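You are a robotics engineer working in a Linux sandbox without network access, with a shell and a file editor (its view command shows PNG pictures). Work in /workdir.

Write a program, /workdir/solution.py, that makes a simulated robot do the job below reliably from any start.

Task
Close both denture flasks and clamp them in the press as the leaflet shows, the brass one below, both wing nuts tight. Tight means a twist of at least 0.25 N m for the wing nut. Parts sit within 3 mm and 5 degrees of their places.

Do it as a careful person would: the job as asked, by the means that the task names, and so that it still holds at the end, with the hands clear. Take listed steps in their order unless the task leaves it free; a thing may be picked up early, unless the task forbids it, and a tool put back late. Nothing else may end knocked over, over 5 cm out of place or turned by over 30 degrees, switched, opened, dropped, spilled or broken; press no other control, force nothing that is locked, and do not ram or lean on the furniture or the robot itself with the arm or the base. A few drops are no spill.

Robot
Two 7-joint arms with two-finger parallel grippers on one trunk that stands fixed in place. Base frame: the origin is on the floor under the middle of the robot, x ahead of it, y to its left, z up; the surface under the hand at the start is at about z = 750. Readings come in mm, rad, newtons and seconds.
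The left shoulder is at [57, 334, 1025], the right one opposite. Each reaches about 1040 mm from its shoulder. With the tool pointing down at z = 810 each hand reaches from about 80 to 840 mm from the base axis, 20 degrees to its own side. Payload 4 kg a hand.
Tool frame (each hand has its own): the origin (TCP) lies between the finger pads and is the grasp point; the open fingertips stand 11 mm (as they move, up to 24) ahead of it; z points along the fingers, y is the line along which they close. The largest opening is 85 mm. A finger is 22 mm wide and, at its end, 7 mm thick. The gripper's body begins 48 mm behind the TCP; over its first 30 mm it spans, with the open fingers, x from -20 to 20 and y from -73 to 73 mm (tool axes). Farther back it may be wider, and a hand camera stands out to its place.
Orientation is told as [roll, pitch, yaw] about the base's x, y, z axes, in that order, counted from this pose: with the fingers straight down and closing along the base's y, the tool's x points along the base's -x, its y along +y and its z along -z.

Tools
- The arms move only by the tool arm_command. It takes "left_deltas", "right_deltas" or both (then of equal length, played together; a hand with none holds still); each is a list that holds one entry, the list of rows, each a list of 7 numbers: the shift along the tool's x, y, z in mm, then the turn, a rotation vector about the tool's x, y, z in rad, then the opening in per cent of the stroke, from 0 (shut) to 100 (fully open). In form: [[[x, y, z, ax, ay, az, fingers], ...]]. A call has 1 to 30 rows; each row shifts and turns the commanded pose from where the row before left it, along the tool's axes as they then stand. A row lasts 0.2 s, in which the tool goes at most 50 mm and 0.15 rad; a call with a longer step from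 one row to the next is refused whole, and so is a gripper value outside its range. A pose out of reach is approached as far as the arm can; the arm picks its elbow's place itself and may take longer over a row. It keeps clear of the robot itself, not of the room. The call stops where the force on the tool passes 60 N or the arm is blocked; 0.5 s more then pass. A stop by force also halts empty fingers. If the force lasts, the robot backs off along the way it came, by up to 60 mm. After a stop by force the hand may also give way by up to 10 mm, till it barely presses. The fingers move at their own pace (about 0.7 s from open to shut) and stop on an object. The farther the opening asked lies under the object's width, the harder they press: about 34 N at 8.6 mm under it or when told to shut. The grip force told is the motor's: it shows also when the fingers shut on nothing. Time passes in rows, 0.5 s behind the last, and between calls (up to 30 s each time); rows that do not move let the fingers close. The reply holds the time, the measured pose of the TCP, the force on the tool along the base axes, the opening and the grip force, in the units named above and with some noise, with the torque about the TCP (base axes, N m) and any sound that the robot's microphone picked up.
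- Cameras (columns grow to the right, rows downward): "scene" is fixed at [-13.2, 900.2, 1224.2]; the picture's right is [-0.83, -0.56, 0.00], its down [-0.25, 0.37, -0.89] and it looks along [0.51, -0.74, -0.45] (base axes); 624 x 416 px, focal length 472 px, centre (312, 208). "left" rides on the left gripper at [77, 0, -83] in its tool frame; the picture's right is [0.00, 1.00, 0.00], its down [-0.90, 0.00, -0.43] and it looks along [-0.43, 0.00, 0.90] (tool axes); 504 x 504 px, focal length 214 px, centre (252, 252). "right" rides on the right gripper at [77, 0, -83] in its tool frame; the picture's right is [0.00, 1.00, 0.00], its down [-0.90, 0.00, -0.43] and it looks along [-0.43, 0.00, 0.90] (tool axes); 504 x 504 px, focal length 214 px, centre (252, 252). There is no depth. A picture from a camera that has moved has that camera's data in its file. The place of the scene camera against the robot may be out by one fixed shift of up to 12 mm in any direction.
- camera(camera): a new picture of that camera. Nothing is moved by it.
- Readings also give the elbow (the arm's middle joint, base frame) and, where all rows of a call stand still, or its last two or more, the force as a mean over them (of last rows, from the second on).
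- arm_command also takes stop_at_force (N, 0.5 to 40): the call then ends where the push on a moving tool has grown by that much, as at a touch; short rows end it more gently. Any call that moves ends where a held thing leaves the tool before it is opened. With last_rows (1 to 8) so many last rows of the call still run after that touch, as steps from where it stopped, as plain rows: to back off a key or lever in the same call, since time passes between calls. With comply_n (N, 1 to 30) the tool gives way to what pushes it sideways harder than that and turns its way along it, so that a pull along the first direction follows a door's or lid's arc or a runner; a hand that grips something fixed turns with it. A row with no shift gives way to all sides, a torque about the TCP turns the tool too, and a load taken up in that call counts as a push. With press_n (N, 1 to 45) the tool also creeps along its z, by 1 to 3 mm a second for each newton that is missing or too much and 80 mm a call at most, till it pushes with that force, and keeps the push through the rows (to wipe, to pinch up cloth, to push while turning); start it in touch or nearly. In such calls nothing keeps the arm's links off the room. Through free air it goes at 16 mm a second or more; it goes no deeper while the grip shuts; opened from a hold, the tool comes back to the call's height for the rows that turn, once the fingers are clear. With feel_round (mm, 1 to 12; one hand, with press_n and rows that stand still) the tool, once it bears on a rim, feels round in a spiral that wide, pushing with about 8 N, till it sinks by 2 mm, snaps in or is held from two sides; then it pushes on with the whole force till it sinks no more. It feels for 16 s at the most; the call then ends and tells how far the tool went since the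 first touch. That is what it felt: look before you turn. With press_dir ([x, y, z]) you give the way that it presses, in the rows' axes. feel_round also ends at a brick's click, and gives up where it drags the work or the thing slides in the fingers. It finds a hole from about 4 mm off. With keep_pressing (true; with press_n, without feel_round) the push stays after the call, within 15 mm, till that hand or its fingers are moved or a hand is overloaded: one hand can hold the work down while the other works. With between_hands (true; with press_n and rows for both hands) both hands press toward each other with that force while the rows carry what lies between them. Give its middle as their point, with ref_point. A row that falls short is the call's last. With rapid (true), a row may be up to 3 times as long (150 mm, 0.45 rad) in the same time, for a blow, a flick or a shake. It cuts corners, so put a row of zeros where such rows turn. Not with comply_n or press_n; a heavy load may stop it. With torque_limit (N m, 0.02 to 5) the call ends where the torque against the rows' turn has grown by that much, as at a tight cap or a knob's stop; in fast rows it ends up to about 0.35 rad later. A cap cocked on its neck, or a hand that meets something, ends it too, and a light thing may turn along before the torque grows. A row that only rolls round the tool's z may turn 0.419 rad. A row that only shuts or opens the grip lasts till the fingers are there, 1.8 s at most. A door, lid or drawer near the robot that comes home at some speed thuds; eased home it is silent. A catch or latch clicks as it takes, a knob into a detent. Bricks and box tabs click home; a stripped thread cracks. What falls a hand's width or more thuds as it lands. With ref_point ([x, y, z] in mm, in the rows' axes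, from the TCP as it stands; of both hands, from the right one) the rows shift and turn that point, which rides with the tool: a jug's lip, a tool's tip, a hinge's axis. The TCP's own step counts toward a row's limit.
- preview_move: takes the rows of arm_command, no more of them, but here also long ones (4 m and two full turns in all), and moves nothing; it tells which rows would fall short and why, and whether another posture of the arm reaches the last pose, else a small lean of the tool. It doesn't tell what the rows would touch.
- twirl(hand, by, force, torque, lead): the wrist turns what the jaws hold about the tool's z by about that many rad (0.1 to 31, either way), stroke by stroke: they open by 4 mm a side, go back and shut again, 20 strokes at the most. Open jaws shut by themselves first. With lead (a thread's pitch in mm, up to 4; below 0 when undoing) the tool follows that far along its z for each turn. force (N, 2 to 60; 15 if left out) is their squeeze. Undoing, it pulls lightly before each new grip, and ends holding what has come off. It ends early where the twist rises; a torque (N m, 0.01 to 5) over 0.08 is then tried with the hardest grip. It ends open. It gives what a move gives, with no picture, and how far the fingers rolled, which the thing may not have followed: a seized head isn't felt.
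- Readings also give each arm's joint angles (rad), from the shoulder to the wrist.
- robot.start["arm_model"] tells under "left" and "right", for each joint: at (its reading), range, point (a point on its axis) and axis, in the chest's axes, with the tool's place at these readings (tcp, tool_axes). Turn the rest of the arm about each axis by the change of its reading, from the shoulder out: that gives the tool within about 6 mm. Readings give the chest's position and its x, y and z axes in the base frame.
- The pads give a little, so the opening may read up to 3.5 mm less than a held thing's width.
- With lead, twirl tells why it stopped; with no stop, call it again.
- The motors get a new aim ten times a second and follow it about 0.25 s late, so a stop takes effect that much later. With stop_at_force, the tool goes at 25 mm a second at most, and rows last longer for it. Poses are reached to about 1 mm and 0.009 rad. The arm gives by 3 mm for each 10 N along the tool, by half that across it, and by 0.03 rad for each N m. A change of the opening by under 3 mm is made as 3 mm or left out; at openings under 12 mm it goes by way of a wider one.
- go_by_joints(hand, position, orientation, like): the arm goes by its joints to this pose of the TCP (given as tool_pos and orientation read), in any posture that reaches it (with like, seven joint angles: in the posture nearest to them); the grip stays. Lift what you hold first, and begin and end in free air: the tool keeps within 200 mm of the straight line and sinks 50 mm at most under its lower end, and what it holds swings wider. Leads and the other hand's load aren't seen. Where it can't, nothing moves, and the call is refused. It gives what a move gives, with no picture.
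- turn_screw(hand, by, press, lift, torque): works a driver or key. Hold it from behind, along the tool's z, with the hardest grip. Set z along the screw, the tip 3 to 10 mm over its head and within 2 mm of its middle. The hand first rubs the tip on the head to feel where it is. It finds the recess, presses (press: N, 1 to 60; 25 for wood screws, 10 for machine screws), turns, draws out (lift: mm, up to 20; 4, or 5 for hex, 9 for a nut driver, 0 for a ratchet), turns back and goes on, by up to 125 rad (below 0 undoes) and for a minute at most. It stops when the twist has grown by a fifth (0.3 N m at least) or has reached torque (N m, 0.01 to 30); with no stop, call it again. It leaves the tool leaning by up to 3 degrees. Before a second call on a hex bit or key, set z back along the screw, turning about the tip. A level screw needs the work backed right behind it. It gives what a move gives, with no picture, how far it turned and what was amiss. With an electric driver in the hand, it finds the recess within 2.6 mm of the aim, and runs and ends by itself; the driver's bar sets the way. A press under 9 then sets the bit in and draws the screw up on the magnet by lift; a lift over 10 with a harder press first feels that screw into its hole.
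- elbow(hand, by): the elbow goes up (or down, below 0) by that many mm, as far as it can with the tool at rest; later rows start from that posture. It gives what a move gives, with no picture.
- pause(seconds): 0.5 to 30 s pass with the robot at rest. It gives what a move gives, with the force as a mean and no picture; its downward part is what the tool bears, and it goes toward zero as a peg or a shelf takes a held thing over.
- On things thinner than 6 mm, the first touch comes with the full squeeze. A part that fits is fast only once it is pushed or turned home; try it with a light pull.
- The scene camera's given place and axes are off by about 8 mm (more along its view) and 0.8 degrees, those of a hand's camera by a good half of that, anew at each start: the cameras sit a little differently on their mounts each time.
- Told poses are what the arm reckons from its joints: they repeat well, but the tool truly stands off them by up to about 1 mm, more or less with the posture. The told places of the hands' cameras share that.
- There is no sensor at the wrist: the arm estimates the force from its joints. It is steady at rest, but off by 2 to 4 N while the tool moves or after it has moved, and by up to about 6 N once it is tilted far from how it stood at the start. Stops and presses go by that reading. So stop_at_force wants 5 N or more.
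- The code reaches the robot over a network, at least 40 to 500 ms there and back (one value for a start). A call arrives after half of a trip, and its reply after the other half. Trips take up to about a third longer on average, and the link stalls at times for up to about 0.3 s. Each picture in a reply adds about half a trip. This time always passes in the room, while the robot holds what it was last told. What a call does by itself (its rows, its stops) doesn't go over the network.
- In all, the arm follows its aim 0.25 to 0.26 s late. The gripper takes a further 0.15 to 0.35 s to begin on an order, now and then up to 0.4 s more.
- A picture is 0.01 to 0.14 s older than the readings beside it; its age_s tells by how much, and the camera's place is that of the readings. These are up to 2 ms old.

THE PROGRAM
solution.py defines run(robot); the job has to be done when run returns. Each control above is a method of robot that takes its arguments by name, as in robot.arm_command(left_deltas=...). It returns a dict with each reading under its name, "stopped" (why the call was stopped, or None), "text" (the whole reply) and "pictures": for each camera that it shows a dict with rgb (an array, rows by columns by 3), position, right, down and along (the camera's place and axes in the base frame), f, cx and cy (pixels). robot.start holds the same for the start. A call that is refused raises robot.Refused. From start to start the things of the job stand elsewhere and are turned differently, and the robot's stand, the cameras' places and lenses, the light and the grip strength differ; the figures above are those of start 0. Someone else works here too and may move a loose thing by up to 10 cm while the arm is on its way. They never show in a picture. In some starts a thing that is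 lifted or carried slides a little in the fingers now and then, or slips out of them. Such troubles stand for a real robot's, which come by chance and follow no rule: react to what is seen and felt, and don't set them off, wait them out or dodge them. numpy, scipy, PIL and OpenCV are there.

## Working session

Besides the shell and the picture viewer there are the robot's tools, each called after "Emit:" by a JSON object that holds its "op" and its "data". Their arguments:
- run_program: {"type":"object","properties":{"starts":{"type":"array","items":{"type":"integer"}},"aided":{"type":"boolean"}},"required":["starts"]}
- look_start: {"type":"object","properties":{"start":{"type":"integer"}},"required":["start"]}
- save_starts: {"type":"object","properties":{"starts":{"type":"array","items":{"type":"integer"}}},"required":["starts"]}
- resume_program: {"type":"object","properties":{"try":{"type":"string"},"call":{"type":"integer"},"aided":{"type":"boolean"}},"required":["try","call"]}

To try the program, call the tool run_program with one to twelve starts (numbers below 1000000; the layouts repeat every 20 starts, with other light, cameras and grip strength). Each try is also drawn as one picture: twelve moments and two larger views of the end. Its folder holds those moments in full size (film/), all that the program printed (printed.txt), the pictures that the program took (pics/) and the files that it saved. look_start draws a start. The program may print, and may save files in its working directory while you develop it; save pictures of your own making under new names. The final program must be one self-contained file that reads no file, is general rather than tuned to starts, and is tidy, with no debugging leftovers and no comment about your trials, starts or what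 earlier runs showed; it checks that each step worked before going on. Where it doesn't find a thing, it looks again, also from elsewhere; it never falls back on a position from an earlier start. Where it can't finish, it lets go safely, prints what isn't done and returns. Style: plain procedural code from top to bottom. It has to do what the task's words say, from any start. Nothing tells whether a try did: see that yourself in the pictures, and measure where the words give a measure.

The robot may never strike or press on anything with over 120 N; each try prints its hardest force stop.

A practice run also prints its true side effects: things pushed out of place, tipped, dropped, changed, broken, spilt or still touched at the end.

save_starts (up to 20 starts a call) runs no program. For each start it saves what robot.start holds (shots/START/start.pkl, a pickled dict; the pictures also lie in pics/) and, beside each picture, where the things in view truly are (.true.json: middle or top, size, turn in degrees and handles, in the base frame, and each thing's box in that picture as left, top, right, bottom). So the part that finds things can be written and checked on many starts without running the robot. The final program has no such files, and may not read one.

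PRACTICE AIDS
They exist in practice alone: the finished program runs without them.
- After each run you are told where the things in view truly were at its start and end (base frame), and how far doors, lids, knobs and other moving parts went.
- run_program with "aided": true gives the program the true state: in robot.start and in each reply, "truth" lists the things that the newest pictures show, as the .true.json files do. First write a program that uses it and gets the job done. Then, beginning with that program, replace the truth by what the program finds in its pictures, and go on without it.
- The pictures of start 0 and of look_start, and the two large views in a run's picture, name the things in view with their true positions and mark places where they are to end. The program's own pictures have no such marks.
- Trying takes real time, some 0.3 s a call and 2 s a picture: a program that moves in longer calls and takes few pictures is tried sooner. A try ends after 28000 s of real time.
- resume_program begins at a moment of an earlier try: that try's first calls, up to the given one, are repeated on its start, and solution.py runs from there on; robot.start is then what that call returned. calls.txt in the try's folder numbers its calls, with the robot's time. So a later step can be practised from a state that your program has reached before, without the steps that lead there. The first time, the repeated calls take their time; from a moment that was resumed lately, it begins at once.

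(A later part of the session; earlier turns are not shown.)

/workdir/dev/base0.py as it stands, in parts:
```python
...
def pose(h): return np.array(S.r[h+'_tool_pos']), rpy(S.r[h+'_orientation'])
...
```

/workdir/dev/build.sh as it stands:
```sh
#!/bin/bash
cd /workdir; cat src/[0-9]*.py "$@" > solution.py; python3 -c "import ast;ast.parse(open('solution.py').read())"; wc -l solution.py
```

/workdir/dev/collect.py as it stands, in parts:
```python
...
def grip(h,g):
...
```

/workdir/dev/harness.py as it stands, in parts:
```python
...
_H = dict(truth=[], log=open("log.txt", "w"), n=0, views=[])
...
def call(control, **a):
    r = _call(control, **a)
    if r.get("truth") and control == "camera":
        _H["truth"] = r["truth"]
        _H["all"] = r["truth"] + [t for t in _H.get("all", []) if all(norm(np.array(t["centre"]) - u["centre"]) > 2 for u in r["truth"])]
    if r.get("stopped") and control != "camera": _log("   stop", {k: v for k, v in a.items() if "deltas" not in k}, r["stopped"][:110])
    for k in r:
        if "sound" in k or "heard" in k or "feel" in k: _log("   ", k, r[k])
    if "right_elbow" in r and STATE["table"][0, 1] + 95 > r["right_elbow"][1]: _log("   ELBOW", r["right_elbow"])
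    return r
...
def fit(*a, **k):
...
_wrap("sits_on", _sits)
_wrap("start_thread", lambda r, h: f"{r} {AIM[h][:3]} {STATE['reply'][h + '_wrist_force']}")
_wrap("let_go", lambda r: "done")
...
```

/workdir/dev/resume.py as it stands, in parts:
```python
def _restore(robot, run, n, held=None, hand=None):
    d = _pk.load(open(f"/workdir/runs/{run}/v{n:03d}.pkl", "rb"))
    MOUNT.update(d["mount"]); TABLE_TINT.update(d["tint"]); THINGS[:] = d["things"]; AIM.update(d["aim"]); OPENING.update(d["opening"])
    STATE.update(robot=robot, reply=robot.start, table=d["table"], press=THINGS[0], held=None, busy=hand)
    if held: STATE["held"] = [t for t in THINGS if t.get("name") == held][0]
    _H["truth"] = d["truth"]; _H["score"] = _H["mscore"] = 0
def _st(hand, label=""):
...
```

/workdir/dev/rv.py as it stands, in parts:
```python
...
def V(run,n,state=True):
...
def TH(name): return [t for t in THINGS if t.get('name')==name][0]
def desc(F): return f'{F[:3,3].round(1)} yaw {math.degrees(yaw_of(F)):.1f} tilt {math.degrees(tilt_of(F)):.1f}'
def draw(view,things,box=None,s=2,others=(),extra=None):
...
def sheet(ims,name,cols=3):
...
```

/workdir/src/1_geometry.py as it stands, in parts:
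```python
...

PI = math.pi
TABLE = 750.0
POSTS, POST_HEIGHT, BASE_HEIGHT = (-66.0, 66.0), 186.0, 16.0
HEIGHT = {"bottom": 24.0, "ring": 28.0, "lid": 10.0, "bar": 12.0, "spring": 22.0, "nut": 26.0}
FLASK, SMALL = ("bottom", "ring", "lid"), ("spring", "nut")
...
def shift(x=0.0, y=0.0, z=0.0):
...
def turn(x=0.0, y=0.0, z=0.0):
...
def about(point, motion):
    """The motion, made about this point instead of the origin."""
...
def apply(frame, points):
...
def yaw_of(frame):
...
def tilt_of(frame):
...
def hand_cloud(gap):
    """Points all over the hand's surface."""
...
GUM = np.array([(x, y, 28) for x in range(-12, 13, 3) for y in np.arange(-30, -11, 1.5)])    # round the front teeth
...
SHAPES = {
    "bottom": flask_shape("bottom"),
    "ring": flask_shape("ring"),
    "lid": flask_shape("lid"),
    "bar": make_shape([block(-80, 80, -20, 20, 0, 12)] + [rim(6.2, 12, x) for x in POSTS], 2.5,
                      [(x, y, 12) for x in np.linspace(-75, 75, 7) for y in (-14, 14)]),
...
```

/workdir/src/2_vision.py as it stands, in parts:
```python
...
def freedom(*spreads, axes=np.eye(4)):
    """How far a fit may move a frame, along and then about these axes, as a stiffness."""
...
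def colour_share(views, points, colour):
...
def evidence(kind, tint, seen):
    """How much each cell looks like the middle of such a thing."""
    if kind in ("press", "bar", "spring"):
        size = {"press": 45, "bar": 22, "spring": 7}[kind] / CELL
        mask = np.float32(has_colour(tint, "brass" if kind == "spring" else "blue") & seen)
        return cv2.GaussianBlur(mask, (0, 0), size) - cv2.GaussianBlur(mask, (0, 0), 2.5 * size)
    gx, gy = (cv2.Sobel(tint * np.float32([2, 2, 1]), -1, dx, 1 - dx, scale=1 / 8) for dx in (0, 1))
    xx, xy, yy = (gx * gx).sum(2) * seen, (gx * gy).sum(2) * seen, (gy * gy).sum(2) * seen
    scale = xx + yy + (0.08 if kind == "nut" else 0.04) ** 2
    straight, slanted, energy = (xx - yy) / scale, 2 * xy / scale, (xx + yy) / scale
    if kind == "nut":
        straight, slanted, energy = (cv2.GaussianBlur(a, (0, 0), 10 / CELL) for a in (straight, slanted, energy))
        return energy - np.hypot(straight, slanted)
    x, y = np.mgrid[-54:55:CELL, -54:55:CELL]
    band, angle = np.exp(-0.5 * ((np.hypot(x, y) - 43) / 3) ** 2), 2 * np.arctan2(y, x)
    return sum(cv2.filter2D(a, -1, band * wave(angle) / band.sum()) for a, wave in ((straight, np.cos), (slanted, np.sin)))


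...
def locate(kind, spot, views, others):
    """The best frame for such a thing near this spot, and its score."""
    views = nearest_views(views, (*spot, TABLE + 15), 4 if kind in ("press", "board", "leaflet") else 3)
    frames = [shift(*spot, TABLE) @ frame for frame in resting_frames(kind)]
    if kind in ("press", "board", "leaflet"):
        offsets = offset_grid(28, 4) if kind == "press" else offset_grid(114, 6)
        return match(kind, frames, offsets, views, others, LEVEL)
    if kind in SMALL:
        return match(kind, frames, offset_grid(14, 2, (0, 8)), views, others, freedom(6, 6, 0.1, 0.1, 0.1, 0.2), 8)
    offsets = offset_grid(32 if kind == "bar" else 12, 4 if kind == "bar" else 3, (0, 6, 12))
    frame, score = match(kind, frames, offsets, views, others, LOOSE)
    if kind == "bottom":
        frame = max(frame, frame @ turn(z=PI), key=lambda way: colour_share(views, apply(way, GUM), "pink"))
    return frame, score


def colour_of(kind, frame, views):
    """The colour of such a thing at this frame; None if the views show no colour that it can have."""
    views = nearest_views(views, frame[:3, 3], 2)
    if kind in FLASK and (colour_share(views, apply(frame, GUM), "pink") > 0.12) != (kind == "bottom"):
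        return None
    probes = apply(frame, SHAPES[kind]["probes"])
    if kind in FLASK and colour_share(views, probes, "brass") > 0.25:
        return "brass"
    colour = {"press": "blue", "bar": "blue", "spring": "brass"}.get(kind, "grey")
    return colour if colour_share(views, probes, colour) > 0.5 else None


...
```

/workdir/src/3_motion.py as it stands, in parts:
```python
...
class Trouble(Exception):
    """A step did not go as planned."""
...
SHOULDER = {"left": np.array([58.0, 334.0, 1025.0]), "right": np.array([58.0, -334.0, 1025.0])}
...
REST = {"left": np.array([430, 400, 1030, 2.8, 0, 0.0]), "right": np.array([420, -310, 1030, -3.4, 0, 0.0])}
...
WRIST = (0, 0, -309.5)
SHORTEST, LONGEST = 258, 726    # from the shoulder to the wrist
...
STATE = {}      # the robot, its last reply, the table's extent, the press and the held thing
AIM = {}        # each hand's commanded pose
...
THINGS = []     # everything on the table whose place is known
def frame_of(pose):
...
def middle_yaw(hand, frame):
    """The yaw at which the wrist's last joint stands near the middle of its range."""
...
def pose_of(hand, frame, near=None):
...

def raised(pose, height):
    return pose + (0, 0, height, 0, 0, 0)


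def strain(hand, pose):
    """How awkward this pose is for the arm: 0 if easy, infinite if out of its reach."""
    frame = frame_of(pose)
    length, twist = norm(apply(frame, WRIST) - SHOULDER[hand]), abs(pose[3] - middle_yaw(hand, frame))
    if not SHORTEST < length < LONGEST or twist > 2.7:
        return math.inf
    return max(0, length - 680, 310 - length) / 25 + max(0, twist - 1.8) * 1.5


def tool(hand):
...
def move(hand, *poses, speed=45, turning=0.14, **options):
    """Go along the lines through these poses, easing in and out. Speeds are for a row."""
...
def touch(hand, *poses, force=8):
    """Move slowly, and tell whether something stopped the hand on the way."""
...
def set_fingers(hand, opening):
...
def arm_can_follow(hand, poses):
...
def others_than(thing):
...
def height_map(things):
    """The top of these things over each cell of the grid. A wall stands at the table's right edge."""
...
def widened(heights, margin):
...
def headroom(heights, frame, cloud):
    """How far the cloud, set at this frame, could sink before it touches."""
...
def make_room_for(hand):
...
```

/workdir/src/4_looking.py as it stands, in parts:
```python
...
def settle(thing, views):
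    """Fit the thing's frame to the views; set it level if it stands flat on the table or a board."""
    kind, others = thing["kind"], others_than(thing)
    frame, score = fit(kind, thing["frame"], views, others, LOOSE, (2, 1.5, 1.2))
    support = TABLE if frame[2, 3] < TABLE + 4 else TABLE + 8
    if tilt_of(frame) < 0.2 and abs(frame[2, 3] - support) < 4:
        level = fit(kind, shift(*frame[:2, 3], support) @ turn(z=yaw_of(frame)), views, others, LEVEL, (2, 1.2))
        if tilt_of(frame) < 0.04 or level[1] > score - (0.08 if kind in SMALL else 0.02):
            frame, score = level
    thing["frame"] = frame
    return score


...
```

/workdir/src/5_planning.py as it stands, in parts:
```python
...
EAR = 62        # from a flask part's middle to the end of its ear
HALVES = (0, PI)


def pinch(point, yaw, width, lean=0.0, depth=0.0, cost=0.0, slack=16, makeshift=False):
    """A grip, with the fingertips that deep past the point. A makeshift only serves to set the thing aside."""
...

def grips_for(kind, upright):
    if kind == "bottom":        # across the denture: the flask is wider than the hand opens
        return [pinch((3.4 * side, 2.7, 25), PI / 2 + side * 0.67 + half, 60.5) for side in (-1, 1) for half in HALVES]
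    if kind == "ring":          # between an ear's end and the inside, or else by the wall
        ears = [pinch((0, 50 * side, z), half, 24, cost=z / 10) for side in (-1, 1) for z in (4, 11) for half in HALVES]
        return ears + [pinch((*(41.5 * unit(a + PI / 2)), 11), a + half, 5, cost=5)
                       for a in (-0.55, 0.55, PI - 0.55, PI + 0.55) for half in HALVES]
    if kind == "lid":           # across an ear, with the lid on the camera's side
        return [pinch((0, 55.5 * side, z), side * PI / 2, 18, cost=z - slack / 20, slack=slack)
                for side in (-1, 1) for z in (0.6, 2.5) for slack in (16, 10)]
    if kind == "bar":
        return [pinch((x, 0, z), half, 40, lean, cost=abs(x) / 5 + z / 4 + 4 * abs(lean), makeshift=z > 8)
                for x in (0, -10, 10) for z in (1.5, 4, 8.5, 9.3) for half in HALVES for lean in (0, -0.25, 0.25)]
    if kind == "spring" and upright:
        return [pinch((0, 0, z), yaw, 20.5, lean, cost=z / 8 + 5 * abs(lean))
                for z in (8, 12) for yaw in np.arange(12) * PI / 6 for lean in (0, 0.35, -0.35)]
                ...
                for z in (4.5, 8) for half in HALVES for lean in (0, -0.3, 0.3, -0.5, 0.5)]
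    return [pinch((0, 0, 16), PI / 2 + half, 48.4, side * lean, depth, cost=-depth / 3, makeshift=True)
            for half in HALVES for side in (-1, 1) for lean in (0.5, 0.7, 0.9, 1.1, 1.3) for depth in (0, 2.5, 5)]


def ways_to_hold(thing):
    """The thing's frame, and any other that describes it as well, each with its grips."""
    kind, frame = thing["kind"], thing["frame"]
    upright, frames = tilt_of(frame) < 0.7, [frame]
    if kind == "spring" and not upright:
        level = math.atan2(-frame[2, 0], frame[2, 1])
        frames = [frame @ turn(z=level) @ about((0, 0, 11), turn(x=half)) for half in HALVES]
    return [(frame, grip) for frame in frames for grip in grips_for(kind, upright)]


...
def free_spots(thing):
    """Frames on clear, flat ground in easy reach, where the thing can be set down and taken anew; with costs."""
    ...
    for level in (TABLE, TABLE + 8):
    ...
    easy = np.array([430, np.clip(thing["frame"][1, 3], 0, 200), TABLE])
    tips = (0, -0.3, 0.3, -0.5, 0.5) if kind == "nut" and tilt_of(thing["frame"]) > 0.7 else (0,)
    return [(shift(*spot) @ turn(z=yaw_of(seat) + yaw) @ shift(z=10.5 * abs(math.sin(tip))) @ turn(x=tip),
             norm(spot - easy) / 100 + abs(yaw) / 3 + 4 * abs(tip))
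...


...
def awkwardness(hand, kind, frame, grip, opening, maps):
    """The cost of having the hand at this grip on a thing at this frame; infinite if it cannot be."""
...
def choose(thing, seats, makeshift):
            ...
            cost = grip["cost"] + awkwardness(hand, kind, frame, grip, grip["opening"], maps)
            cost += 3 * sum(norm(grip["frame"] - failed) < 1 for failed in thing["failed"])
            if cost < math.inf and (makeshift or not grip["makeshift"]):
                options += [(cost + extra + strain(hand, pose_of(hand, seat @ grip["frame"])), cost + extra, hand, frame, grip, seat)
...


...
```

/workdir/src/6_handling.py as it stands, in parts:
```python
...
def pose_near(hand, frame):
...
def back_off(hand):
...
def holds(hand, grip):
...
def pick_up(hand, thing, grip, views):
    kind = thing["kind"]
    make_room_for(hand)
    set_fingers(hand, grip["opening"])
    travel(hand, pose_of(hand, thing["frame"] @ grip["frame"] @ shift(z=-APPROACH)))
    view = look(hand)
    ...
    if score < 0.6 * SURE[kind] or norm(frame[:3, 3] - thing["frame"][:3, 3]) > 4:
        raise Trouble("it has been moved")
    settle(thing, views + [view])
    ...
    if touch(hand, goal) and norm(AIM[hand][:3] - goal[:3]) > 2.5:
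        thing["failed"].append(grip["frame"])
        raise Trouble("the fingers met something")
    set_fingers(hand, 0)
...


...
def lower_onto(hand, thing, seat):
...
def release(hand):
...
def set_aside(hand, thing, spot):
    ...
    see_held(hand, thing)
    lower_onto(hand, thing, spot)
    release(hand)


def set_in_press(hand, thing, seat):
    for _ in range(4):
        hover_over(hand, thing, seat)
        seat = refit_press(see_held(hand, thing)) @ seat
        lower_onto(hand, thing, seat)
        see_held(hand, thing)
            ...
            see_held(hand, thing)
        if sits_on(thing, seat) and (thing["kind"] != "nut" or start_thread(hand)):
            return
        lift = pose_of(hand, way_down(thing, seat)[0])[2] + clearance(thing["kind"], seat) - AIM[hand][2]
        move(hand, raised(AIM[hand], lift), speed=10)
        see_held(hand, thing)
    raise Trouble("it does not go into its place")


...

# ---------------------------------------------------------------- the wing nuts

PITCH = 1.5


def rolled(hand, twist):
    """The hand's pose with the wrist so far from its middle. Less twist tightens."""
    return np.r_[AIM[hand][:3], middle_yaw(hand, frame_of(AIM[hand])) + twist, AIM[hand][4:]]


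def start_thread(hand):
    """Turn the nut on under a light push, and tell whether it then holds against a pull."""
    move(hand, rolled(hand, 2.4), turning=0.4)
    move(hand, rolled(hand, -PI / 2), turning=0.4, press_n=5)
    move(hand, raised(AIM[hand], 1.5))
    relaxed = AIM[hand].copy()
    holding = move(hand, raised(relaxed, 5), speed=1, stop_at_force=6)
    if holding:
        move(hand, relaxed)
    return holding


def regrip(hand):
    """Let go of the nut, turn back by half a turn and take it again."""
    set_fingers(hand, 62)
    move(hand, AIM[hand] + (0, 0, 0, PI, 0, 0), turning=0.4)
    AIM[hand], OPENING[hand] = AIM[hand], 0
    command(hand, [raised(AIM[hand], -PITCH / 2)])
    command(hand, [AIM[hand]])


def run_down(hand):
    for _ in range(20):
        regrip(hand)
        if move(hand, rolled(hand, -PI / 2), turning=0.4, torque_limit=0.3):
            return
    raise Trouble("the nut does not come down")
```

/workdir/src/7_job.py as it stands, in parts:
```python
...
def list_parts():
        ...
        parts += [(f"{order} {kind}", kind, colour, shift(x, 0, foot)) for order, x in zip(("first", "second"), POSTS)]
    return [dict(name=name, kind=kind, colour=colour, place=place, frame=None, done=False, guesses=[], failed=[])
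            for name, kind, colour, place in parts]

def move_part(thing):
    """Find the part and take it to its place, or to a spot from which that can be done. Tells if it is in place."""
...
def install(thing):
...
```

```bash
cd /workdir; grep -h refit_press runs/02[46]_*/log.txt | awk '{print $3}' | sort | head -14 | tr '\n' ' '; python3 - <<'E'
import re
def sub(f,a,b,cnt=1):
    s=open(f).read(); assert s.count(a)>=1,(f,a); open(f,'w').write(s.replace(a,b,cnt))
sub('src/2_vision.py','''    if kind in FLASK and (colour_share(views, apply(frame, GUM), "pink") > 0.12) != (kind == "bottom"):
        return None
''','''    gum = max(colour_share(views, apply(frame @ turn(z=half), GUM), "pink") for half in HALVES)
    if kind in FLASK and (gum > 0.12) != (kind == "bottom"):
        return None
''')
sub('src/1_geometry.py','PI = math.pi\n','PI = math.pi\nHALVES = (0, PI)\n')
sub('src/5_planning.py','HALVES = (0, PI)\n','')
sub('src/3_motion.py','''    if not SHORTEST < length < LONGEST or twist > 2.7:
        return math.inf
''','''    crossing = pose[1] < REST["right"][1] + 170 if hand == "left" else pose[1] > REST["left"][1] - 170
    if not SHORTEST < length < LONGEST or twist > 2.7 or crossing:
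        return math.inf
''')
s=open('src/3_motion.py').read()
s=re.sub(r'def arm_can_follow.*?\n\n\n','',s,flags=re.S); open('src/3_motion.py','w').write(s)
sub('src/5_planning.py','''            cost += 3 * sum(norm(grip["frame"] - failed) < 1 for failed in thing["failed"])
''','''            cost += sum((hand == used) + 2 * (norm(grip["frame"] - tried) < 1) for used, tried in thing["tried"])
''')
s=open('src/6_handling.py').read()
s=s.replace('        thing["failed"].append(grip["frame"])\n','')
s=s.replace('''        raise Trouble("it has been moved")''','''        thing["tried"].clear()
        raise Trouble("it has been moved")''')
s=s.replace('''    make_room_for(hand)
    set_fingers(hand, grip["opening"])
''','''    thing["tried"].append((hand, grip["frame"]))
    make_room_for(hand)
    set_fingers(hand, grip["opening"])
''')
s=s.replace('''    if kind in SMALL:
        return math.hypot(x, y) < 5 and z < (10 if kind == "spring" else 4)
''','''    if kind in SMALL:
        return math.hypot(x, y) < 5 and (-4 < z < 10 if kind == "spring" else -14 < z < 4)
''')
s=s.replace('''    lower_onto(hand, thing, spot)
    release(hand)
''','''    lower_onto(hand, thing, spot)
    release(hand)
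    thing["tried"].clear()
''')
s=s.replace('''def set_in_press(hand, thing, seat):
    for _ in range(4):
''','''def set_in_press(hand, thing, seat):
    if thing["kind"] == "nut":      # leave the wrist room for the first turn
        seat = seat @ turn(z=STROKE / 2 - twist_of(hand, pose_of(hand, seat @ inv(thing["held"]))))
    for _ in range(4):
''')
s=s.replace('or start_thread(hand)):','or start_thread(hand, thing)):')
s=s.replace('''        move(hand, raised(AIM[hand], lift), speed=10)
        see_held''','''        touch(hand, raised(AIM[hand], lift), force=15)
        see_held''')
s=s[:s.index('# ---------------------------------------------------------------- the wing nuts')]+'''# ---------------------------------------------------------------- the wing nuts
# A nut on its post is only ever turned forward: turned back, it would take the loose press with it.

PITCH, STROKE = 1.5, PI
SPRING_TOP = TABLE + BASE_HEIGHT + 2 * sum(HEIGHT[kind] for kind in FLASK) + HEIGHT["bar"] + HEIGHT["spring"]
NUT_GRIP, PAST_WINGS = pinch((0, 0, 4.5), 0, 21), 62
TIGHT = 0.6     # N m as the arm reads it, which is up to 0.3 more than the nut gets


def twist_nut(hand, nut, angle, turning, torque):
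    """Turn the held nut down by this angle. Tells whether the torque was reached first."""
    start = AIM[hand].copy()
    stopped = move(hand, start - (0, 0, PITCH * angle / (2 * PI), angle, 0, 0), turning=turning, torque_limit=torque)
    angle = start[3] - AIM[hand][3]
    AIM[hand] = start - (0, 0, PITCH * angle / (2 * PI), angle, 0, 0)
    nut["frame"] = nut["frame"] @ shift(z=-PITCH * angle / (2 * PI)) @ turn(z=-angle)
    return stopped


def start_thread(hand, nut):
    """Give the nut its first turn, and tell whether it then holds against a pull."""
    AIM[hand] = pose_near(hand, tool(hand))
    x, y, _ = nut["frame"][:3, 3]
    nut["frame"] = shift(x, y, TABLE + nut["place"][2, 3]) @ turn(z=yaw_of(nut["frame"]))
    twist_nut(hand, nut, STROKE, 0.3, TIGHT)
    relaxed = AIM[hand].copy()
    move(hand, raised(relaxed, 1))
    if not move(hand, raised(relaxed, 6), speed=1, stop_at_force=7):
        return False
    move(hand, relaxed)
    STATE["held"], nut["done"] = None, True
    return True


def regrip(hand):
    """Let go of the nut, roll back till the fingers lie beside its wings again, and take it."""
    set_fingers(hand, PAST_WINGS)
    move(hand, AIM[hand] + (0, 0, 0, STROKE, 0, 0), turning=0.4)
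    set_fingers(hand, 0)
    if not holds(hand, NUT_GRIP):
        raise Trouble("the grip on the nut missed")


def leave_nut(hand):
    set_fingers(hand, PAST_WINGS)
    back_off(hand)
    STATE["busy"] = None


def run_down(hand, nut):
    """Turn the nut down till it is just over its spring."""
    while nut["frame"][2, 3] > SPRING_TOP + PITCH:
        regrip(hand)
        if twist_nut(hand, nut, STROKE, 0.4, TIGHT):
            break
    leave_nut(hand)
'''
open('src/6_handling.py','w').write(s)
sub('src/3_motion.py','''def raised(pose''','''def twist_of(hand, pose):
    return pose[3] - middle_yaw(hand, frame_of(pose))


def raised(pose''')
sub('src/3_motion.py','''    frame = frame_of(pose)
    length, twist = norm(apply(frame, WRIST) - SHOULDER[hand]), abs(pose[3] - middle_yaw(hand, frame))
''','''    length, twist = norm(apply(frame_of(pose), WRIST) - SHOULDER[hand]), abs(twist_of(hand, pose))
''')
sub('src/7_job.py','guesses=[], failed=[]','guesses=[], tried=[]')
sub('src/7_job.py','''    if kind == "nut":
        run_down(hand)
    release(hand)
''','''    if kind == "nut":
        run_down(hand, thing)
        return True
    release(hand)
''')
sub('dev/harness.py','lambda r, h: f"{r} {AIM[h][:3]}','lambda r, h, n: f"{r} {AIM[h][:3]}')
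sub('dev/resume.py','''    STATE.update(robot''','''    for t in THINGS: t["tried"] = []
    STATE.update(robot''')
E
cat > /tmp/e.py <<'E'
def run(robot):
    _restore(robot, "026_start20", 83, "first nut", "left"); h = "left"; nut = STATE["held"]
    nut["frame"] = tool(h) @ nut["held"]
    AIM[h] = pose_near(h, tool(h))
    x, y, _ = nut["frame"][:3, 3]
    nut["frame"] = shift(x, y, TABLE + nut["place"][2, 3]) @ turn(z=yaw_of(nut["frame"]))
    twist_nut(h, nut, 1.3, 0.3, TIGHT); STATE["held"], nut["done"] = None, True
    _st(h, "start")
    run_down(h, nut); _st(h, f"down {nut['frame'][2,3]:.1f} {math.degrees(yaw_of(nut['frame'])):.0f}")
    nut = [t for t in THINGS if t.get("name") == "second nut"][0]
    try:
        install(nut)
    except Trouble as t: print(t)
    _st(h, f"down {nut['frame'][2,3]:.1f} {math.degrees(yaw_of(nut['frame'])):.0f}")
E
dev/build.sh dev/harness.py dev/resume.py /tmp/e.py
```

```text
s0.01 s0.02 s0.05 s0.05 s0.53 s0.58 s0.59 s0.63 s0.64 s0.64 s0.65 s0.65 s0.67 s0.69 1515 solution.py
```

Emit:
{"op": "resume_program", "data": {"try": "026_start20", "call": 232, "aided": true}}

```text
start 20: the program ran to its end; ended at 728 s after 87 calls; force stops 0; side effects: none; picture: runs/028_start20/film.png
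truly, at the start (base frame, mm): flask press middle [455.0, 115.0, 843.0], turned -90.0 degrees; brass flask bottom middle [318.0, 453.0, 778.0], turned -89.0 degrees; brass flask ring middle [574.0, 505.0, 772.0], turned -12.0 degrees; brass flask lid middle [461.0, 314.0, 766.0], turned 17.0 degrees; alloy flask bottom middle [295.0, 126.0, 770.0], turned -40.0 degrees; alloy flask ring middle [279.0, -65.0, 775.0], turned -4.0 degrees; alloy flask lid middle [524.0, -237.0, 766.0], turned -108.0 degrees; pressure bar middle [314.0, -260.0, 770.0], turned 114.0 degrees; press spring middle [380.0, 562.0, 761.0], turned 32.0 degrees; press spring middle [566.0, 44.0, 761.0], turned 133.0 degrees; wing nut middle [297.0, 557.0, 759.0], turned 12.0 degrees; wing nut middle [363.0, 246.0, 771.0], turned -69.0 degrees; left flask board middle [403.0, 384.0, 760.0], turned -89.0 degrees; flask press leaflet middle [739.0, 102.0, 883.0], turned -91.0 degrees; right flask board middle [412.0, -157.0, 758.0], turned -94.0 degrees
truly, at the end (base frame, mm): flask press middle [455.0, 115.0, 843.0], turned -90.0 degrees; brass flask bottom middle [455.0, 115.0, 786.0], turned -90.0 degrees; brass flask ring middle [456.0, 115.0, 807.0], turned -90.0 degrees; brass flask lid middle [456.0, 115.0, 826.0], turned 90.0 degrees; alloy flask bottom middle [456.0, 115.0, 848.0], turned -90.0 degrees; alloy flask ring middle [455.0, 114.0, 869.0], turned -90.0 degrees; alloy flask lid middle [455.0, 114.0, 888.0], turned -90.0 degrees; pressure bar middle [455.0, 115.0, 896.0], turned 90.0 degrees; wing nut middle [287.0, 539.0, 759.0], turned 41.0 degrees; left flask board middle [403.0, 384.0, 760.0], turned -89.0 degrees; right flask board middle [412.0, -157.0, 758.0],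 turned -94.0 degrees
second nut: there is no way to take it
second nut: the grip missed
second nut: there is no way to take it
second nut: there is no way to take it
second nut: there is no way to take it
second nut: there is no way to take it
second nut: there is no way to take it
second nut: there is no way to take it
the second nut could not be put in place
```

```bash
cd /workdir; head -24 runs/028_start20/log.txt | cut -c1-260; cat > /tmp/a.py <<'E'
exec(open('/workdir/dev/rv.py').read())
ims=[]
for n in range(3,9):
    v=V('028_start20',n); t=TH('second nut'); print(n,desc(t['frame']),[(q['centre'],q['yaw'],q['tilt']) for q in v['truth'] if 'nut' in q['name'] and q['centre'][2]<800])
    ims.append(draw(v,[('nut',t['frame'])],400,4))
sheet(ims,'a',3)
E
python3 /tmp/a.py
```

```text
[526] start tcp [455.5 181.3 960.9] yaw0.79 F [5.3, -2.4, -1.1] Mz 0.22 gap 20.6 ('pre', [455.0, 115.0, 843.0], -90.0, 0) ('bar', [455.0, 115.0, 896.0], 90.0, 0) ('nut', [455.0, 181.0, 946.0], -135.0, 0)
[630] down 925.2 45 tcp [453.8 181.7 998.8] yaw0.79 F [1.0, -0.9, 0.8] Mz -0.05 gap 62.3 ('pre', [455.0, 115.0, 843.0], -90.0, 0) ('bar', [455.0, 115.0, 896.0], 90.0, 0) ('nut', [455.0, 181.0, 938.0], -119.0, 0)
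[641] inspect == second nut v4 ok s0.53 m0.52 err[1.7 1.8 1.1] y0 t123/124 
[641] choose none 
[641] choose none 
[641] TROUBLE there is no way to take it v4 ['_run_module_as_main', '_run_code', '<module>', 'run', 'install', 'move_part']
[641] let_go done 
[650] inspect == second nut v6 ok s0.54 m0.54 err[1.8 1.9 1.1] y1 t122/124 
[650] choose none 
[650] choose left cost0.0 w48 pick[294.7 576.7 772.8   4.9  -0.8  -0.2] put[340.  183.2 779.9   1.6  -1.    0. ] 
[660] settle v7 s0.51 err[1.4 1.7 0.4] y1 t124/124 
[666] TROUBLE the grip missed v7 ['_run_code', '<module>', 'run', 'install', 'move_part', 'pick_up']
[670] let_go done 
[680] inspect == second nut v9 ok s0.49 m0.23 err[1.4 1.1 0.4] y-0 t123/124 cpu6
[680] choose none 
[680] choose none 
[680] TROUBLE there is no way to take it v9 ['_run_module_as_main', '_run_code', '<module>', 'run', 'install', 'move_part']
[680] let_go done 
[692] inspect == second nut v11 ok s0.52 m0.53 err[1.2 1.2 0.3] y-1 t123/124 
[692] choose none 
[692] choose none 
[692] TROUBLE there is no way to take it v11 ['_run_module_as_main', '_run_code', '<module>', 'run', 'install', 'move_part']
[692] let_go done 
[700] inspect == second nut v13 ok s0.52 m0.52 err[ 1.4  1.2 -0. ] y-0 t123/124 
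3 [304.4 542.9 756.7] yaw -168.2 tilt 72.4 [([297.0, 557.0, 759.0], 12.0, 124)]
4 [304.4 542.9 756.7] yaw -168.2 tilt 72.4 [([297.0, 557.0, 759.0], 12.0, 124)]
5 [301.  548.1 767.1] yaw -167.5 tilt 122.7 [([297.0, 557.0, 759.0], 12.0, 124)]
6 [301.  548.1 767.1] yaw -167.5 tilt 122.7 [([297.0, 557.0, 759.0], 12.0, 124)]
7 [301.2 548.1 767. ] yaw -167.1 tilt 122.3 [([297.0, 557.0, 759.0], 12.0, 124)]
8 [300.8 548.1 766.6] yaw -167.5 tilt 123.6 [([287.0, 539.0, 759.0], 41.0, 124)]
```

View /workdir/view/a.png

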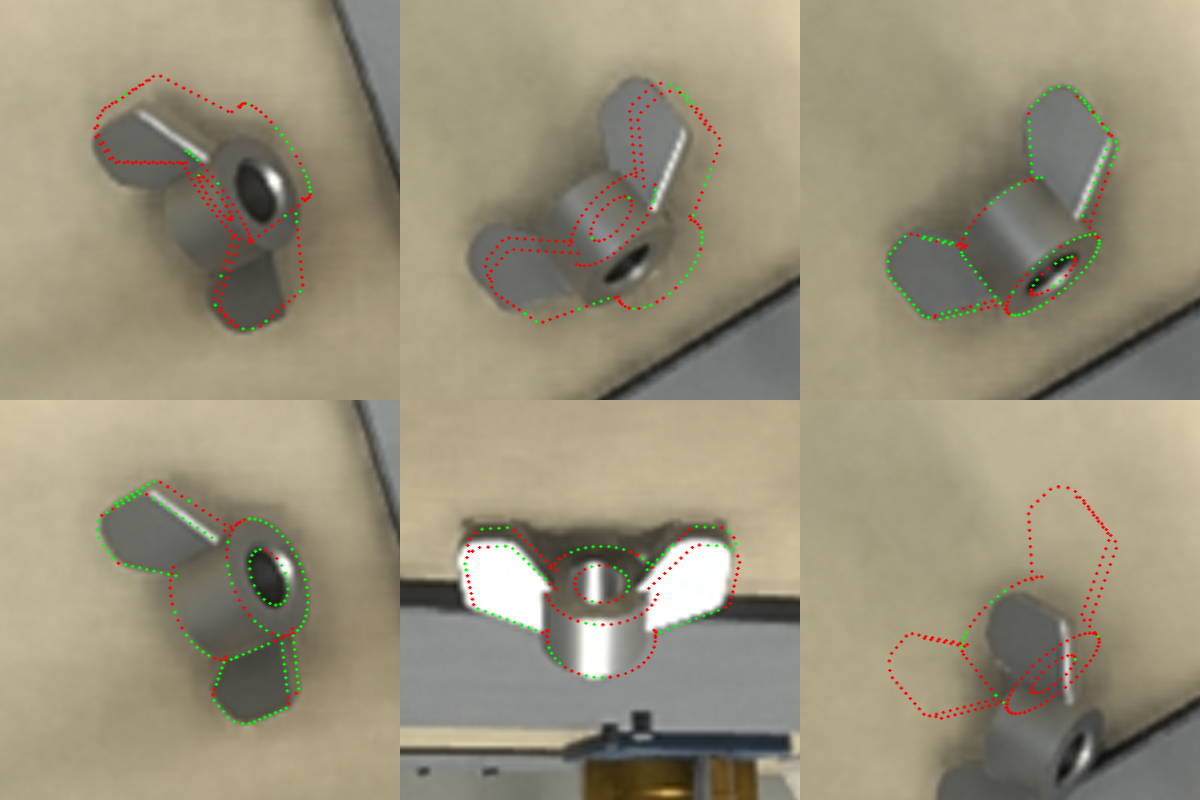

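```bash
cd /workdir; cat > dev/ed.py <<'E'
def sub(f,a,b,cnt=1):
    import glob
    f=glob.glob(f'/workdir/src/{f}_*.py')[0] if isinstance(f,int) else f
    s=open(f).read(); assert s.count(a)>=1,(f,a); open(f,'w').write(s.replace(a,b,cnt))
E
python3 - <<'E'
exec(open('dev/ed.py').read())
sub(5,'''for lean in (0.5, 0.7, 0.9, 1.1, 1.3) for depth in (0, 2.5, 5)]''','''for lean in (0.9, 1.1, 1.3, 1.9, 2.05) for depth in (4, 6)]''')
sub(5,'''    tips = (0, -0.3, 0.3, -0.5, 0.5) if kind == "nut" and tilt_of(thing["frame"]) > 0.7 else (0,)
''','''    tips = (0,)
    if kind == "nut" and tilt_of(thing["frame"]) > 0.7:     # from its wings onto its side, and from there to its foot
        tips = (-1.5, 1.5) if tilt_of(thing["frame"]) > 1.75 else (-0.5, -0.3, 0.3, 0.5)
''')
sub(4,'''    support = TABLE if frame[2, 3] < TABLE + 4 else TABLE + 8
    if tilt_of(frame) < 0.2 and abs(frame[2, 3] - support) < 4:
''','''    lowest = apply(frame, SHAPES[kind]["points"])[:, 2].min()
    support = TABLE if max(lowest, frame[2, 3] if tilt_of(frame) < 0.2 else 0) < TABLE + 4 else TABLE + 8
    if kind in SMALL and tilt_of(frame) > 0.7 and abs(lowest - support) < 4:
        frame, score = fit(kind, shift(z=support - lowest) @ frame, views, others, freedom(5, 5, 0.02, 0.01, 0.01, 0.2), (2, 1.2))
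    elif tilt_of(frame) < 0.2 and abs(frame[2, 3] - support) < 4:
''')
E
cat > /tmp/e.py <<'E'
def run(robot):
    _restore(robot, "028_start20", 2); h = "left"
    nut = [t for t in THINGS if t.get("name") == "second nut"][0]
    try:
        install(nut)
    except Trouble as t: print(t)
    _st(h, f"down {nut['frame'][2,3]:.1f} {math.degrees(yaw_of(nut['frame'])):.0f}")
E
dev/build.sh dev/harness.py dev/resume.py /tmp/e.py; grep -n camera runs/028_start20/calls.txt | sed -n '83,87p'
```

```text
1513 solution.py
232:232 523.1 s camera
234:234 525.6 s camera
277:277 629.8 s camera
280:280 636.8 s camera
282:282 640.9 s camera
```

Emit:
{"op": "resume_program", "data": {"try": "028_start20", "call": 277, "aided": true}}

```text
start 20: the program ran to its end; ended at 729 s after 48 calls; force stops 0; side effects: none; picture: runs/029_start20/film.png
truly, at the start (base frame, mm): flask press middle [455.0, 115.0, 843.0], turned -90.0 degrees; brass flask bottom middle [318.0, 453.0, 778.0], turned -89.0 degrees; brass flask ring middle [574.0, 505.0, 772.0], turned -12.0 degrees; brass flask lid middle [461.0, 314.0, 766.0], turned 17.0 degrees; alloy flask bottom middle [295.0, 126.0, 770.0], turned -40.0 degrees; alloy flask ring middle [279.0, -65.0, 775.0], turned -4.0 degrees; alloy flask lid middle [524.0, -237.0, 766.0], turned -108.0 degrees; pressure bar middle [314.0, -260.0, 770.0], turned 114.0 degrees; press spring middle [380.0, 562.0, 761.0], turned 32.0 degrees; press spring middle [566.0, 44.0, 761.0], turned 133.0 degrees; wing nut middle [297.0, 557.0, 759.0], turned 12.0 degrees; wing nut middle [363.0, 246.0, 771.0], turned -69.0 degrees; left flask board middle [403.0, 384.0, 760.0], turned -89.0 degrees; flask press leaflet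 middle [739.0, 102.0, 883.0], turned -91.0 degrees; right flask board middle [412.0, -157.0, 758.0], turned -94.0 degrees
truly, at the end (base frame, mm): flask press middle [455.0, 115.0, 843.0], turned -90.0 degrees; brass flask bottom middle [455.0, 115.0, 786.0], turned -90.0 degrees; brass flask ring middle [456.0, 115.0, 807.0], turned -90.0 degrees; brass flask lid middle [456.0, 115.0, 826.0], turned 90.0 degrees; alloy flask bottom middle [456.0, 115.0, 848.0], turned -90.0 degrees; alloy flask ring middle [455.0, 114.0, 869.0], turned -90.0 degrees; alloy flask lid middle [455.0, 114.0, 888.0], turned -90.0 degrees; pressure bar middle [455.0, 115.0, 896.0], turned 90.0 degrees; press spring middle [456.0, 49.0, 913.0], turned 35.0 degrees; press spring middle [456.0, 181.0, 913.0], turned 137.0 degrees; wing nut middle [416.0, 316.0, 768.0], turned 90.0 degrees; wing nut middle [455.0, 181.0, 938.0], turned -119.0 degrees; left flask board middle [403.0, 384.0, 760.0], turned -89.0 degrees; right flask board middle [412.0, -157.0, 758.0], turned -94.0 degrees; flask press leaflet middle [739.0, 102.0, 883.0], turned -91.0 degrees
second nut: there is no way to take it
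second nut: there is no way to take it
second nut: there is no way to take it
second nut: there is no way to take it
second nut: there is no way to take it
second nut: there is no way to take it
second nut: there is no way to take it
the second nut could not be put in place
```

```bash
cd /workdir; cut -c1-220 runs/029_start20/log.txt | head -50
```

```text
[641] inspect == second nut v2 ok s0.51 m0.51 err[1.7 1.9 0.4] y0 t123/124 
[641] choose none 
[641] choose left cost-2.0 w48 pick[297.7 562.7 773.    1.8  -0.1  -0. ] put[422.1 320.  782.7   3.1   0.    0.5] 
[650] settle v3 s0.49 err[1.6 1.6 0.4] y0 t123/124 
[658] see_held v4 s0.62/0.59 gap49.3 fz0.8 slid[ 0.4 -0.4  0.5] rot[ 0.  -0.   0.5] err[1.1 0.7 0.4] y0 t123/122 z41.4 
[664] see_held v5 s0.55/0.55 gap49.3 fz1.8 slid[ 1.  -0.7  0.7] rot[ 0.  -0.3  0.4] err[ 0.3  0.9 -0.2] y0 t85/85 z45.7 
[680] inspect == second nut v7 ok s0.60 m0.59 err[1.4 0.9 0.6] y0 t90/90 
[680] choose none 
[680] choose none 
[680] TROUBLE there is no way to take it v7 ['_run_module_as_main', '_run_code', '<module>', 'run', 'install', 'move_part']
[680] let_go done 
[688] inspect == second nut v9 ok s0.62 m0.60 err[1.3 0.8 0.6] y0 t90/90 
[688] choose none 
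[688] choose none 
[688] TROUBLE there is no way to take it v9 ['_run_module_as_main', '_run_code', '<module>', 'run', 'install', 'move_part']
[688] let_go done 
[696] inspect == second nut v11 ok s0.63 m0.62 err[1.4 0.9 0.6] y-0 t90/90 
[696] choose none 
[696] choose none 
[696] TROUBLE there is no way to take it v11 ['_run_module_as_main', '_run_code', '<module>', 'run', 'install', 'move_part']
[696] let_go done 
[703] inspect == second nut v13 ok s0.64 m0.63 err[1.4 0.9 0.6] y-0 t90/90 
[703] choose none 
[703] choose none 
[703] TROUBLE there is no way to take it v13 ['_run_module_as_main', '_run_code', '<module>', 'run', 'install', 'move_part']
[703] let_go done 
[711] inspect == second nut v15 ok s0.63 m0.62 err[1.4 0.9 0.6] y-0 t90/90 
[711] choose none 
[711] choose none 
[711] TROUBLE there is no way to take it v15 ['_run_module_as_main', '_run_code', '<module>', 'run', 'install', 'move_part']
[711] let_go done 
[719] inspect == second nut v17 ok s0.62 m0.61 err[1.4 1.  0.6] y0 t89/90 
[719] choose none 
[719] choose none 
[719] TROUBLE there is no way to take it v17 ['_run_module_as_main', '_run_code', '<module>', 'run', 'install', 'move_part']
[719] let_go done 
[726] inspect == second nut v19 ok s0.62 m0.61 err[1.4 1.1 0.6] y0 t90/90 
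[726] choose none 
[726] choose none 
[726] TROUBLE there is no way to take it v19 ['_run_module_as_main', '_run_code', '<module>', 'run', 'install', 'move_part']
[726] let_go done 
[726] TROUBLE the second nut could not be put in place v19 ['_run_module_as_main', '_run_code', '<module>', 'run', 'install']
[726] down 768.5 -90 tcp [405. 349. 845.] yaw1.95 F [-0.1, -1.9, 0.1] Mz 0.05 gap 85.0 ('pre', [455.0, 115.0, 843.0], -90.0, 0) ('bar', [455.0, 115.0, 896.0], 90.0, 0) ('nut', [455.0, 181.0, 938.0], -119.0, 0)
```

```bash
cd /workdir; cat > /tmp/a.py <<'E'
exec(open('/workdir/dev/rv.py').read())
v=V('029_start20',9); t=TH('second nut'); print(desc(t['frame']))
heights=height_map(others_than(t)); maps=[widened(heights,m) for m in (2,6,12)]
sp=free_spots(t); print(len(sp), {tuple(s[0][:2,3].round()) for s in sp})
for F,g in ways_to_hold(t):
    p=pose_of('left',F@g['frame'])
    if norm(p[4:])<1: print(p,'c',awkwardness('left','nut',F,g,g['opening'],maps),strain('left',p),[round(headroom(maps[0],F@g['frame'],hand_cloud(w)),1) for w in (48,64)], min(awkwardness('left','nut',s,g,56,maps) for s,_ in sp[:96]))
E
python3 /tmp/a.py
```

```text
[430.4 317.  768.5] yaw -89.8 tilt 89.5
256 {(np.float64(340.0), np.float64(170.0)), (np.float64(310.0), np.float64(110.0)), (np.float64(430.0), np.float64(320.0)), (np.float64(460.0), np.float64(320.0)), (np.float64(310.0), np.float64(170.0)), (np.float64(340.0), np.float64(140.0)), (np.float64(490.0), np.float64(320.0)), (np.float64(310.0), np.float64(140.0))}
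[403.75 313.59 781.9   -0.08   0.21  -0.67] c inf inf [np.float64(-5.6), np.float64(-5.0)] 0.8
[404.98 313.97 780.37  -0.08   0.21  -0.67] c inf inf [np.float64(-7.2), np.float64(-6.5)] 0.8
[406.68 313.16 783.69  -0.05   0.23  -0.47] c inf inf [np.float64(-4.3), np.float64(-3.2)] 1.2
[407.57 313.59 781.95  -0.05   0.23  -0.47] c inf inf [np.float64(-6.0), np.float64(-5.0)] 1.2
[409.92 312.88 784.88  -0.03   0.24  -0.26] c inf 1.6264286996473714 [np.float64(-2.7), np.float64(-1.4)] 1.6
[410.44 313.34 783.01  -0.03   0.24  -0.26] c inf 1.6288619065399073 [np.float64(-4.6), np.float64(-3.3)] 1.6
[420.16 313.01 784.51   0.05   0.23   0.34] c inf 0.9933818768415982 [np.float64(-3.2), np.float64(-2.0)] inf
[419.5  313.46 782.67   0.05   0.23   0.34] c inf 0.9943767114329399 [np.float64(-5.1), np.float64(-3.9)] inf
[422.54 313.27 783.49   0.06   0.22   0.49] c inf 1.0036465934379648 [np.float64(-4.5), np.float64(-3.5)] inf
[421.6  313.69 781.78   0.06   0.22   0.49] c inf 1.0043958281172425 [np.float64(-6.2), np.float64(-5.2)] inf
[403.75 313.59 781.9    3.06   0.21  -0.67] c inf inf [np.float64(-5.6), np.float64(-5.0)] 0.7999999999999999
[404.98 313.97 780.37   3.06   0.21  -0.67] c inf inf [np.float64(-7.2), np.float64(-6.5)] 0.7999999999999999
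[406.68 313.16 783.69   3.09   0.23  -0.47] c inf inf [np.float64(-4.3), np.float64(-3.2)] 1.2
[407.57 313.59 781.95   3.09   0.23  -0.47] c inf inf [np.float64(-6.0), np.float64(-5.0)] 1.2
[409.92 312.88 784.88   3.11   0.24  -0.26] c inf 0.7289958218560423 [np.float64(-2.7), np.float64(-1.4)] 1.6
[410.44 313.34 783.01   3.11   0.24  -0.26] c inf 0.7282667969488716 [np.float64(-4.6), np.float64(-3.3)] 1.6
[420.16 313.01 784.51   3.19   0.23   0.34] c inf 0.0 [np.float64(-3.2), np.float64(-2.0)] inf
[419.5  313.46 782.67   3.19   0.23   0.34] c inf 0.0 [np.float64(-5.1), np.float64(-3.9)] inf
[422.54 313.27 783.49   3.21   0.22   0.49] c inf 0.0 [np.float64(-4.5), np.float64(-3.5)] inf
[421.6  313.69 781.78   3.21   0.22   0.49] c inf 0.0 [np.float64(-6.2), np.float64(-5.2)] inf
```

```bash
cd /workdir; python3 - <<'E'
exec(open('dev/ed.py').read())
sub(5,'''    return [pinch((0, 0, 16), PI / 2 + half, 48.4, side * lean, depth, cost=-depth / 3, makeshift=True)
            for half in HALVES for side in (-1, 1) for lean in (0.9, 1.1, 1.3, 1.9, 2.05) for depth in (4, 6)]''',
'''    return [pinch((0, 0, 14), roll + PI / 2 + half, 48, side * lean, depth, cost=-depth, makeshift=True)    # across the wings
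            for half in HALVES for side in (-1, 1) for lean in (1.1, 1.3, 1.9, 2.05) for depth in (4, 5.5, 7)]''')
sub(5,'def grips_for(kind, upright):\n','def grips_for(kind, upright, roll):\n')
sub(5,'''    upright, frames = tilt_of(frame) < 0.7, [frame]
    if kind == "spring" and not upright:
        level = math.atan2(-frame[2, 0], frame[2, 1])
        frames = [frame @ turn(z=level) @ about((0, 0, 11), turn(x=half)) for half in HALVES]
    return [(frame, grip) for frame in frames for grip in grips_for(kind, upright)]
''','''    upright, frames = tilt_of(frame) < 0.7, [frame]
    roll = math.atan2(-frame[2, 0], frame[2, 1])    # the turn about its own axis that brings its x level
    if kind == "spring" and not upright:
        frames = [frame @ turn(z=roll) @ about((0, 0, 11), turn(x=half)) for half in HALVES]
    return [(frame, grip) for frame in frames for grip in grips_for(kind, upright, roll)]
''')
sub('dev/harness.py','''    if r.get("truth") and control''','''    if control == "camera": _H["cam"] = _H.get("cam", 0) + 1
    if r.get("truth") and control''')
E
cat > /tmp/e.py <<'E'
def run(robot):
    _restore(robot, "029_start20", 7); h = "left"
    nut = [t for t in THINGS if t.get("name") == "second nut"][0]
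    try:
        for _ in range(3):
            if move_part(nut): break
    except Trouble as t: print(t)
    _st(h, f"down {nut['frame'][2,3]:.1f} {math.degrees(yaw_of(nut['frame'])):.0f}")
E
dev/build.sh dev/harness.py dev/resume.py /tmp/e.py; grep camera runs/029_start20/calls.txt | sed -n '92,92p'
```

```text
1515 solution.py
300 680.6 s camera
```

Emit:
{"op": "resume_program", "data": {"try": "029_start20", "call": 300, "aided": true}}

```text
start 20: the program ran to its end; ended at 857 s after 80 calls; force stops 0; side effects: none; picture: runs/030_start20/film.png
truly, at the start (base frame, mm): flask press middle [455.0, 115.0, 843.0], turned -90.0 degrees; brass flask bottom middle [318.0, 453.0, 778.0], turned -89.0 degrees; brass flask ring middle [574.0, 505.0, 772.0], turned -12.0 degrees; brass flask lid middle [461.0, 314.0, 766.0], turned 17.0 degrees; alloy flask bottom middle [295.0, 126.0, 770.0], turned -40.0 degrees; alloy flask ring middle [279.0, -65.0, 775.0], turned -4.0 degrees; alloy flask lid middle [524.0, -237.0, 766.0], turned -108.0 degrees; pressure bar middle [314.0, -260.0, 770.0], turned 114.0 degrees; press spring middle [380.0, 562.0, 761.0], turned 32.0 degrees; press spring middle [566.0, 44.0, 761.0], turned 133.0 degrees; wing nut middle [297.0, 557.0, 759.0], turned 12.0 degrees; wing nut middle [363.0, 246.0, 771.0], turned -69.0 degrees; left flask board middle [403.0, 384.0, 760.0], turned -89.0 degrees; flask press leaflet middle [739.0, 102.0, 883.0], turned -91.0 degrees; right flask board middle [412.0, -157.0, 758.0], turned -94.0 degrees
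truly, at the end (base frame, mm): flask press middle [455.0, 115.0, 843.0], turned -90.0 degrees; brass flask bottom middle [455.0, 115.0, 786.0], turned -90.0 degrees; brass flask ring middle [456.0, 115.0, 807.0], turned -90.0 degrees; brass flask lid middle [456.0, 115.0, 826.0], turned 90.0 degrees; alloy flask bottom middle [456.0, 115.0, 848.0], turned -90.0 degrees; alloy flask ring middle [455.0, 114.0, 869.0], turned -90.0 degrees; alloy flask lid middle [455.0, 114.0, 888.0], turned -90.0 degrees; pressure bar middle [456.0, 115.0, 896.0], turned 90.0 degrees; press spring middle [456.0, 49.0, 913.0], turned 35.0 degrees; press spring middle [456.0, 181.0, 913.0], turned 137.0 degrees; wing nut middle [455.0, 49.0, 938.0], turned -135.0 degrees; wing nut middle [455.0, 181.0, 938.0], turned -119.0 degrees; right flask board middle [412.0, -157.0, 758.0], turned -94.0 degrees; flask press leaflet middle [739.0, 102.0, 883.0], turned -91.0 degrees; left flask board middle [403.0, 384.0, 760.0], turned -89.0 degrees
```

```bash
cd /workdir; cut -c1-220 runs/030_start20/log.txt | head -40
```

```text
[687] inspect == second nut v2 ok s0.63 m0.61 err[1.4 0.9 0.6] y-0 t90/90 
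[687] choose none 
[687] choose left cost-7.0 w48 pick[412.6 316.9 782.5   3.1   0.   -0.3] put[433.2 323.5 785.1   3.3  -0.3   0.8] 
[695] settle v3 s0.64 err[1.4 0.9 0.7] y-0 t89/90 
[702] see_held v4 s0.56/0.51 gap48.3 fz0.6 slid[-0.1 -0.8  0.6] rot[ 0.  -0.2  0.7] err[0.8 0.5 0.7] y0 t89/90 z42.6 
[707] see_held v5 s0.57/0.56 gap48.3 fz-1.0 slid[-0.8 -0.5  0.5] rot[ 0.1 -0.1  1.4] err[0.4 0.2 0.6] y1 t29/30 z41.2 
[723] inspect == second nut v7 ok s0.61 m0.60 err[0.9 0.5 0. ] y-0 t0/0 
[723] choose left cost0.6 w21 pick[437.9 320.5 786.7   1.5   0.    0. ] put[455.9  49.1 961.7   1.6   0.   -0. ] 
[729] settle v8 s0.58 err[0.9 0.5 0. ] y-0 t0/0 
[736] see_held v9 s0.62/0.63 gap20.6 fz1.0 slid[ 0.7 -0.3 -0.6] rot[-0.1 -0.1 -0. ] err[1.2 0.2 0.6] y-0 t0/0 z33.6 
[746] see_held v10 s0.52/0.53 gap20.6 fz0.5 slid[ 1.3 -0.5 -0.4] rot[-0.2 -0.1  0.1] err[ 0.7  0.  -0.1] y0 t0/0 z196.9 
[746] refit_press s0.74 err[ 0.7 -0.2 -0. ] y-0 t0/0 
[749] see_held v11 s0.59/0.61 gap20.6 fz6.3 slid[ 1.9 -0.8 -0.2] rot[-0.2  0.1  0.2] err[0.3 0.5 0.2] y-0 t0/0 z183.2 
[756]    stop {'press_n': 8, 'feel_round': 3, 'press_dir': [-0.0, -0.0019999986666669333, 0.9999980000006666]} stopped in row 2 (left hand): it sank and bears again, or is held from two sides; the commanded pose is now t
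[756] see_held v12 s0.56/0.57 gap20.6 fz-0.4 slid[ 1.9 -0.6 -0.4] rot[-0.2 -0.   0.5] err[ 0.2  0.3 -0.1] y-0 t1/0 z182.9 
[756] sits_on True [ 0.  -0.7 -0.1] y-0.2 t1.3 
[764]    stop {'stop_at_force': 7} stopped in row 8 (left hand): the force on the tool changed by as much as was asked; the commanded pose now li
[765] start_thread True [453.6  47.9 960.5] [4.9, 1.7, 3.0] 
[857] down 925.5 -151 tcp [452.6  48.4 998.2] yaw0.51 F [0.5, 0.8, 0.8] Mz -0.02 gap 62.3 ('pre', [455.0, 115.0, 843.0], -90.0, 0) ('bar', [456.0, 115.0, 896.0], 90.0, 0) ('nut', [455.0, 49.0, 938.0], -135.0, 0) ('nut', 
```

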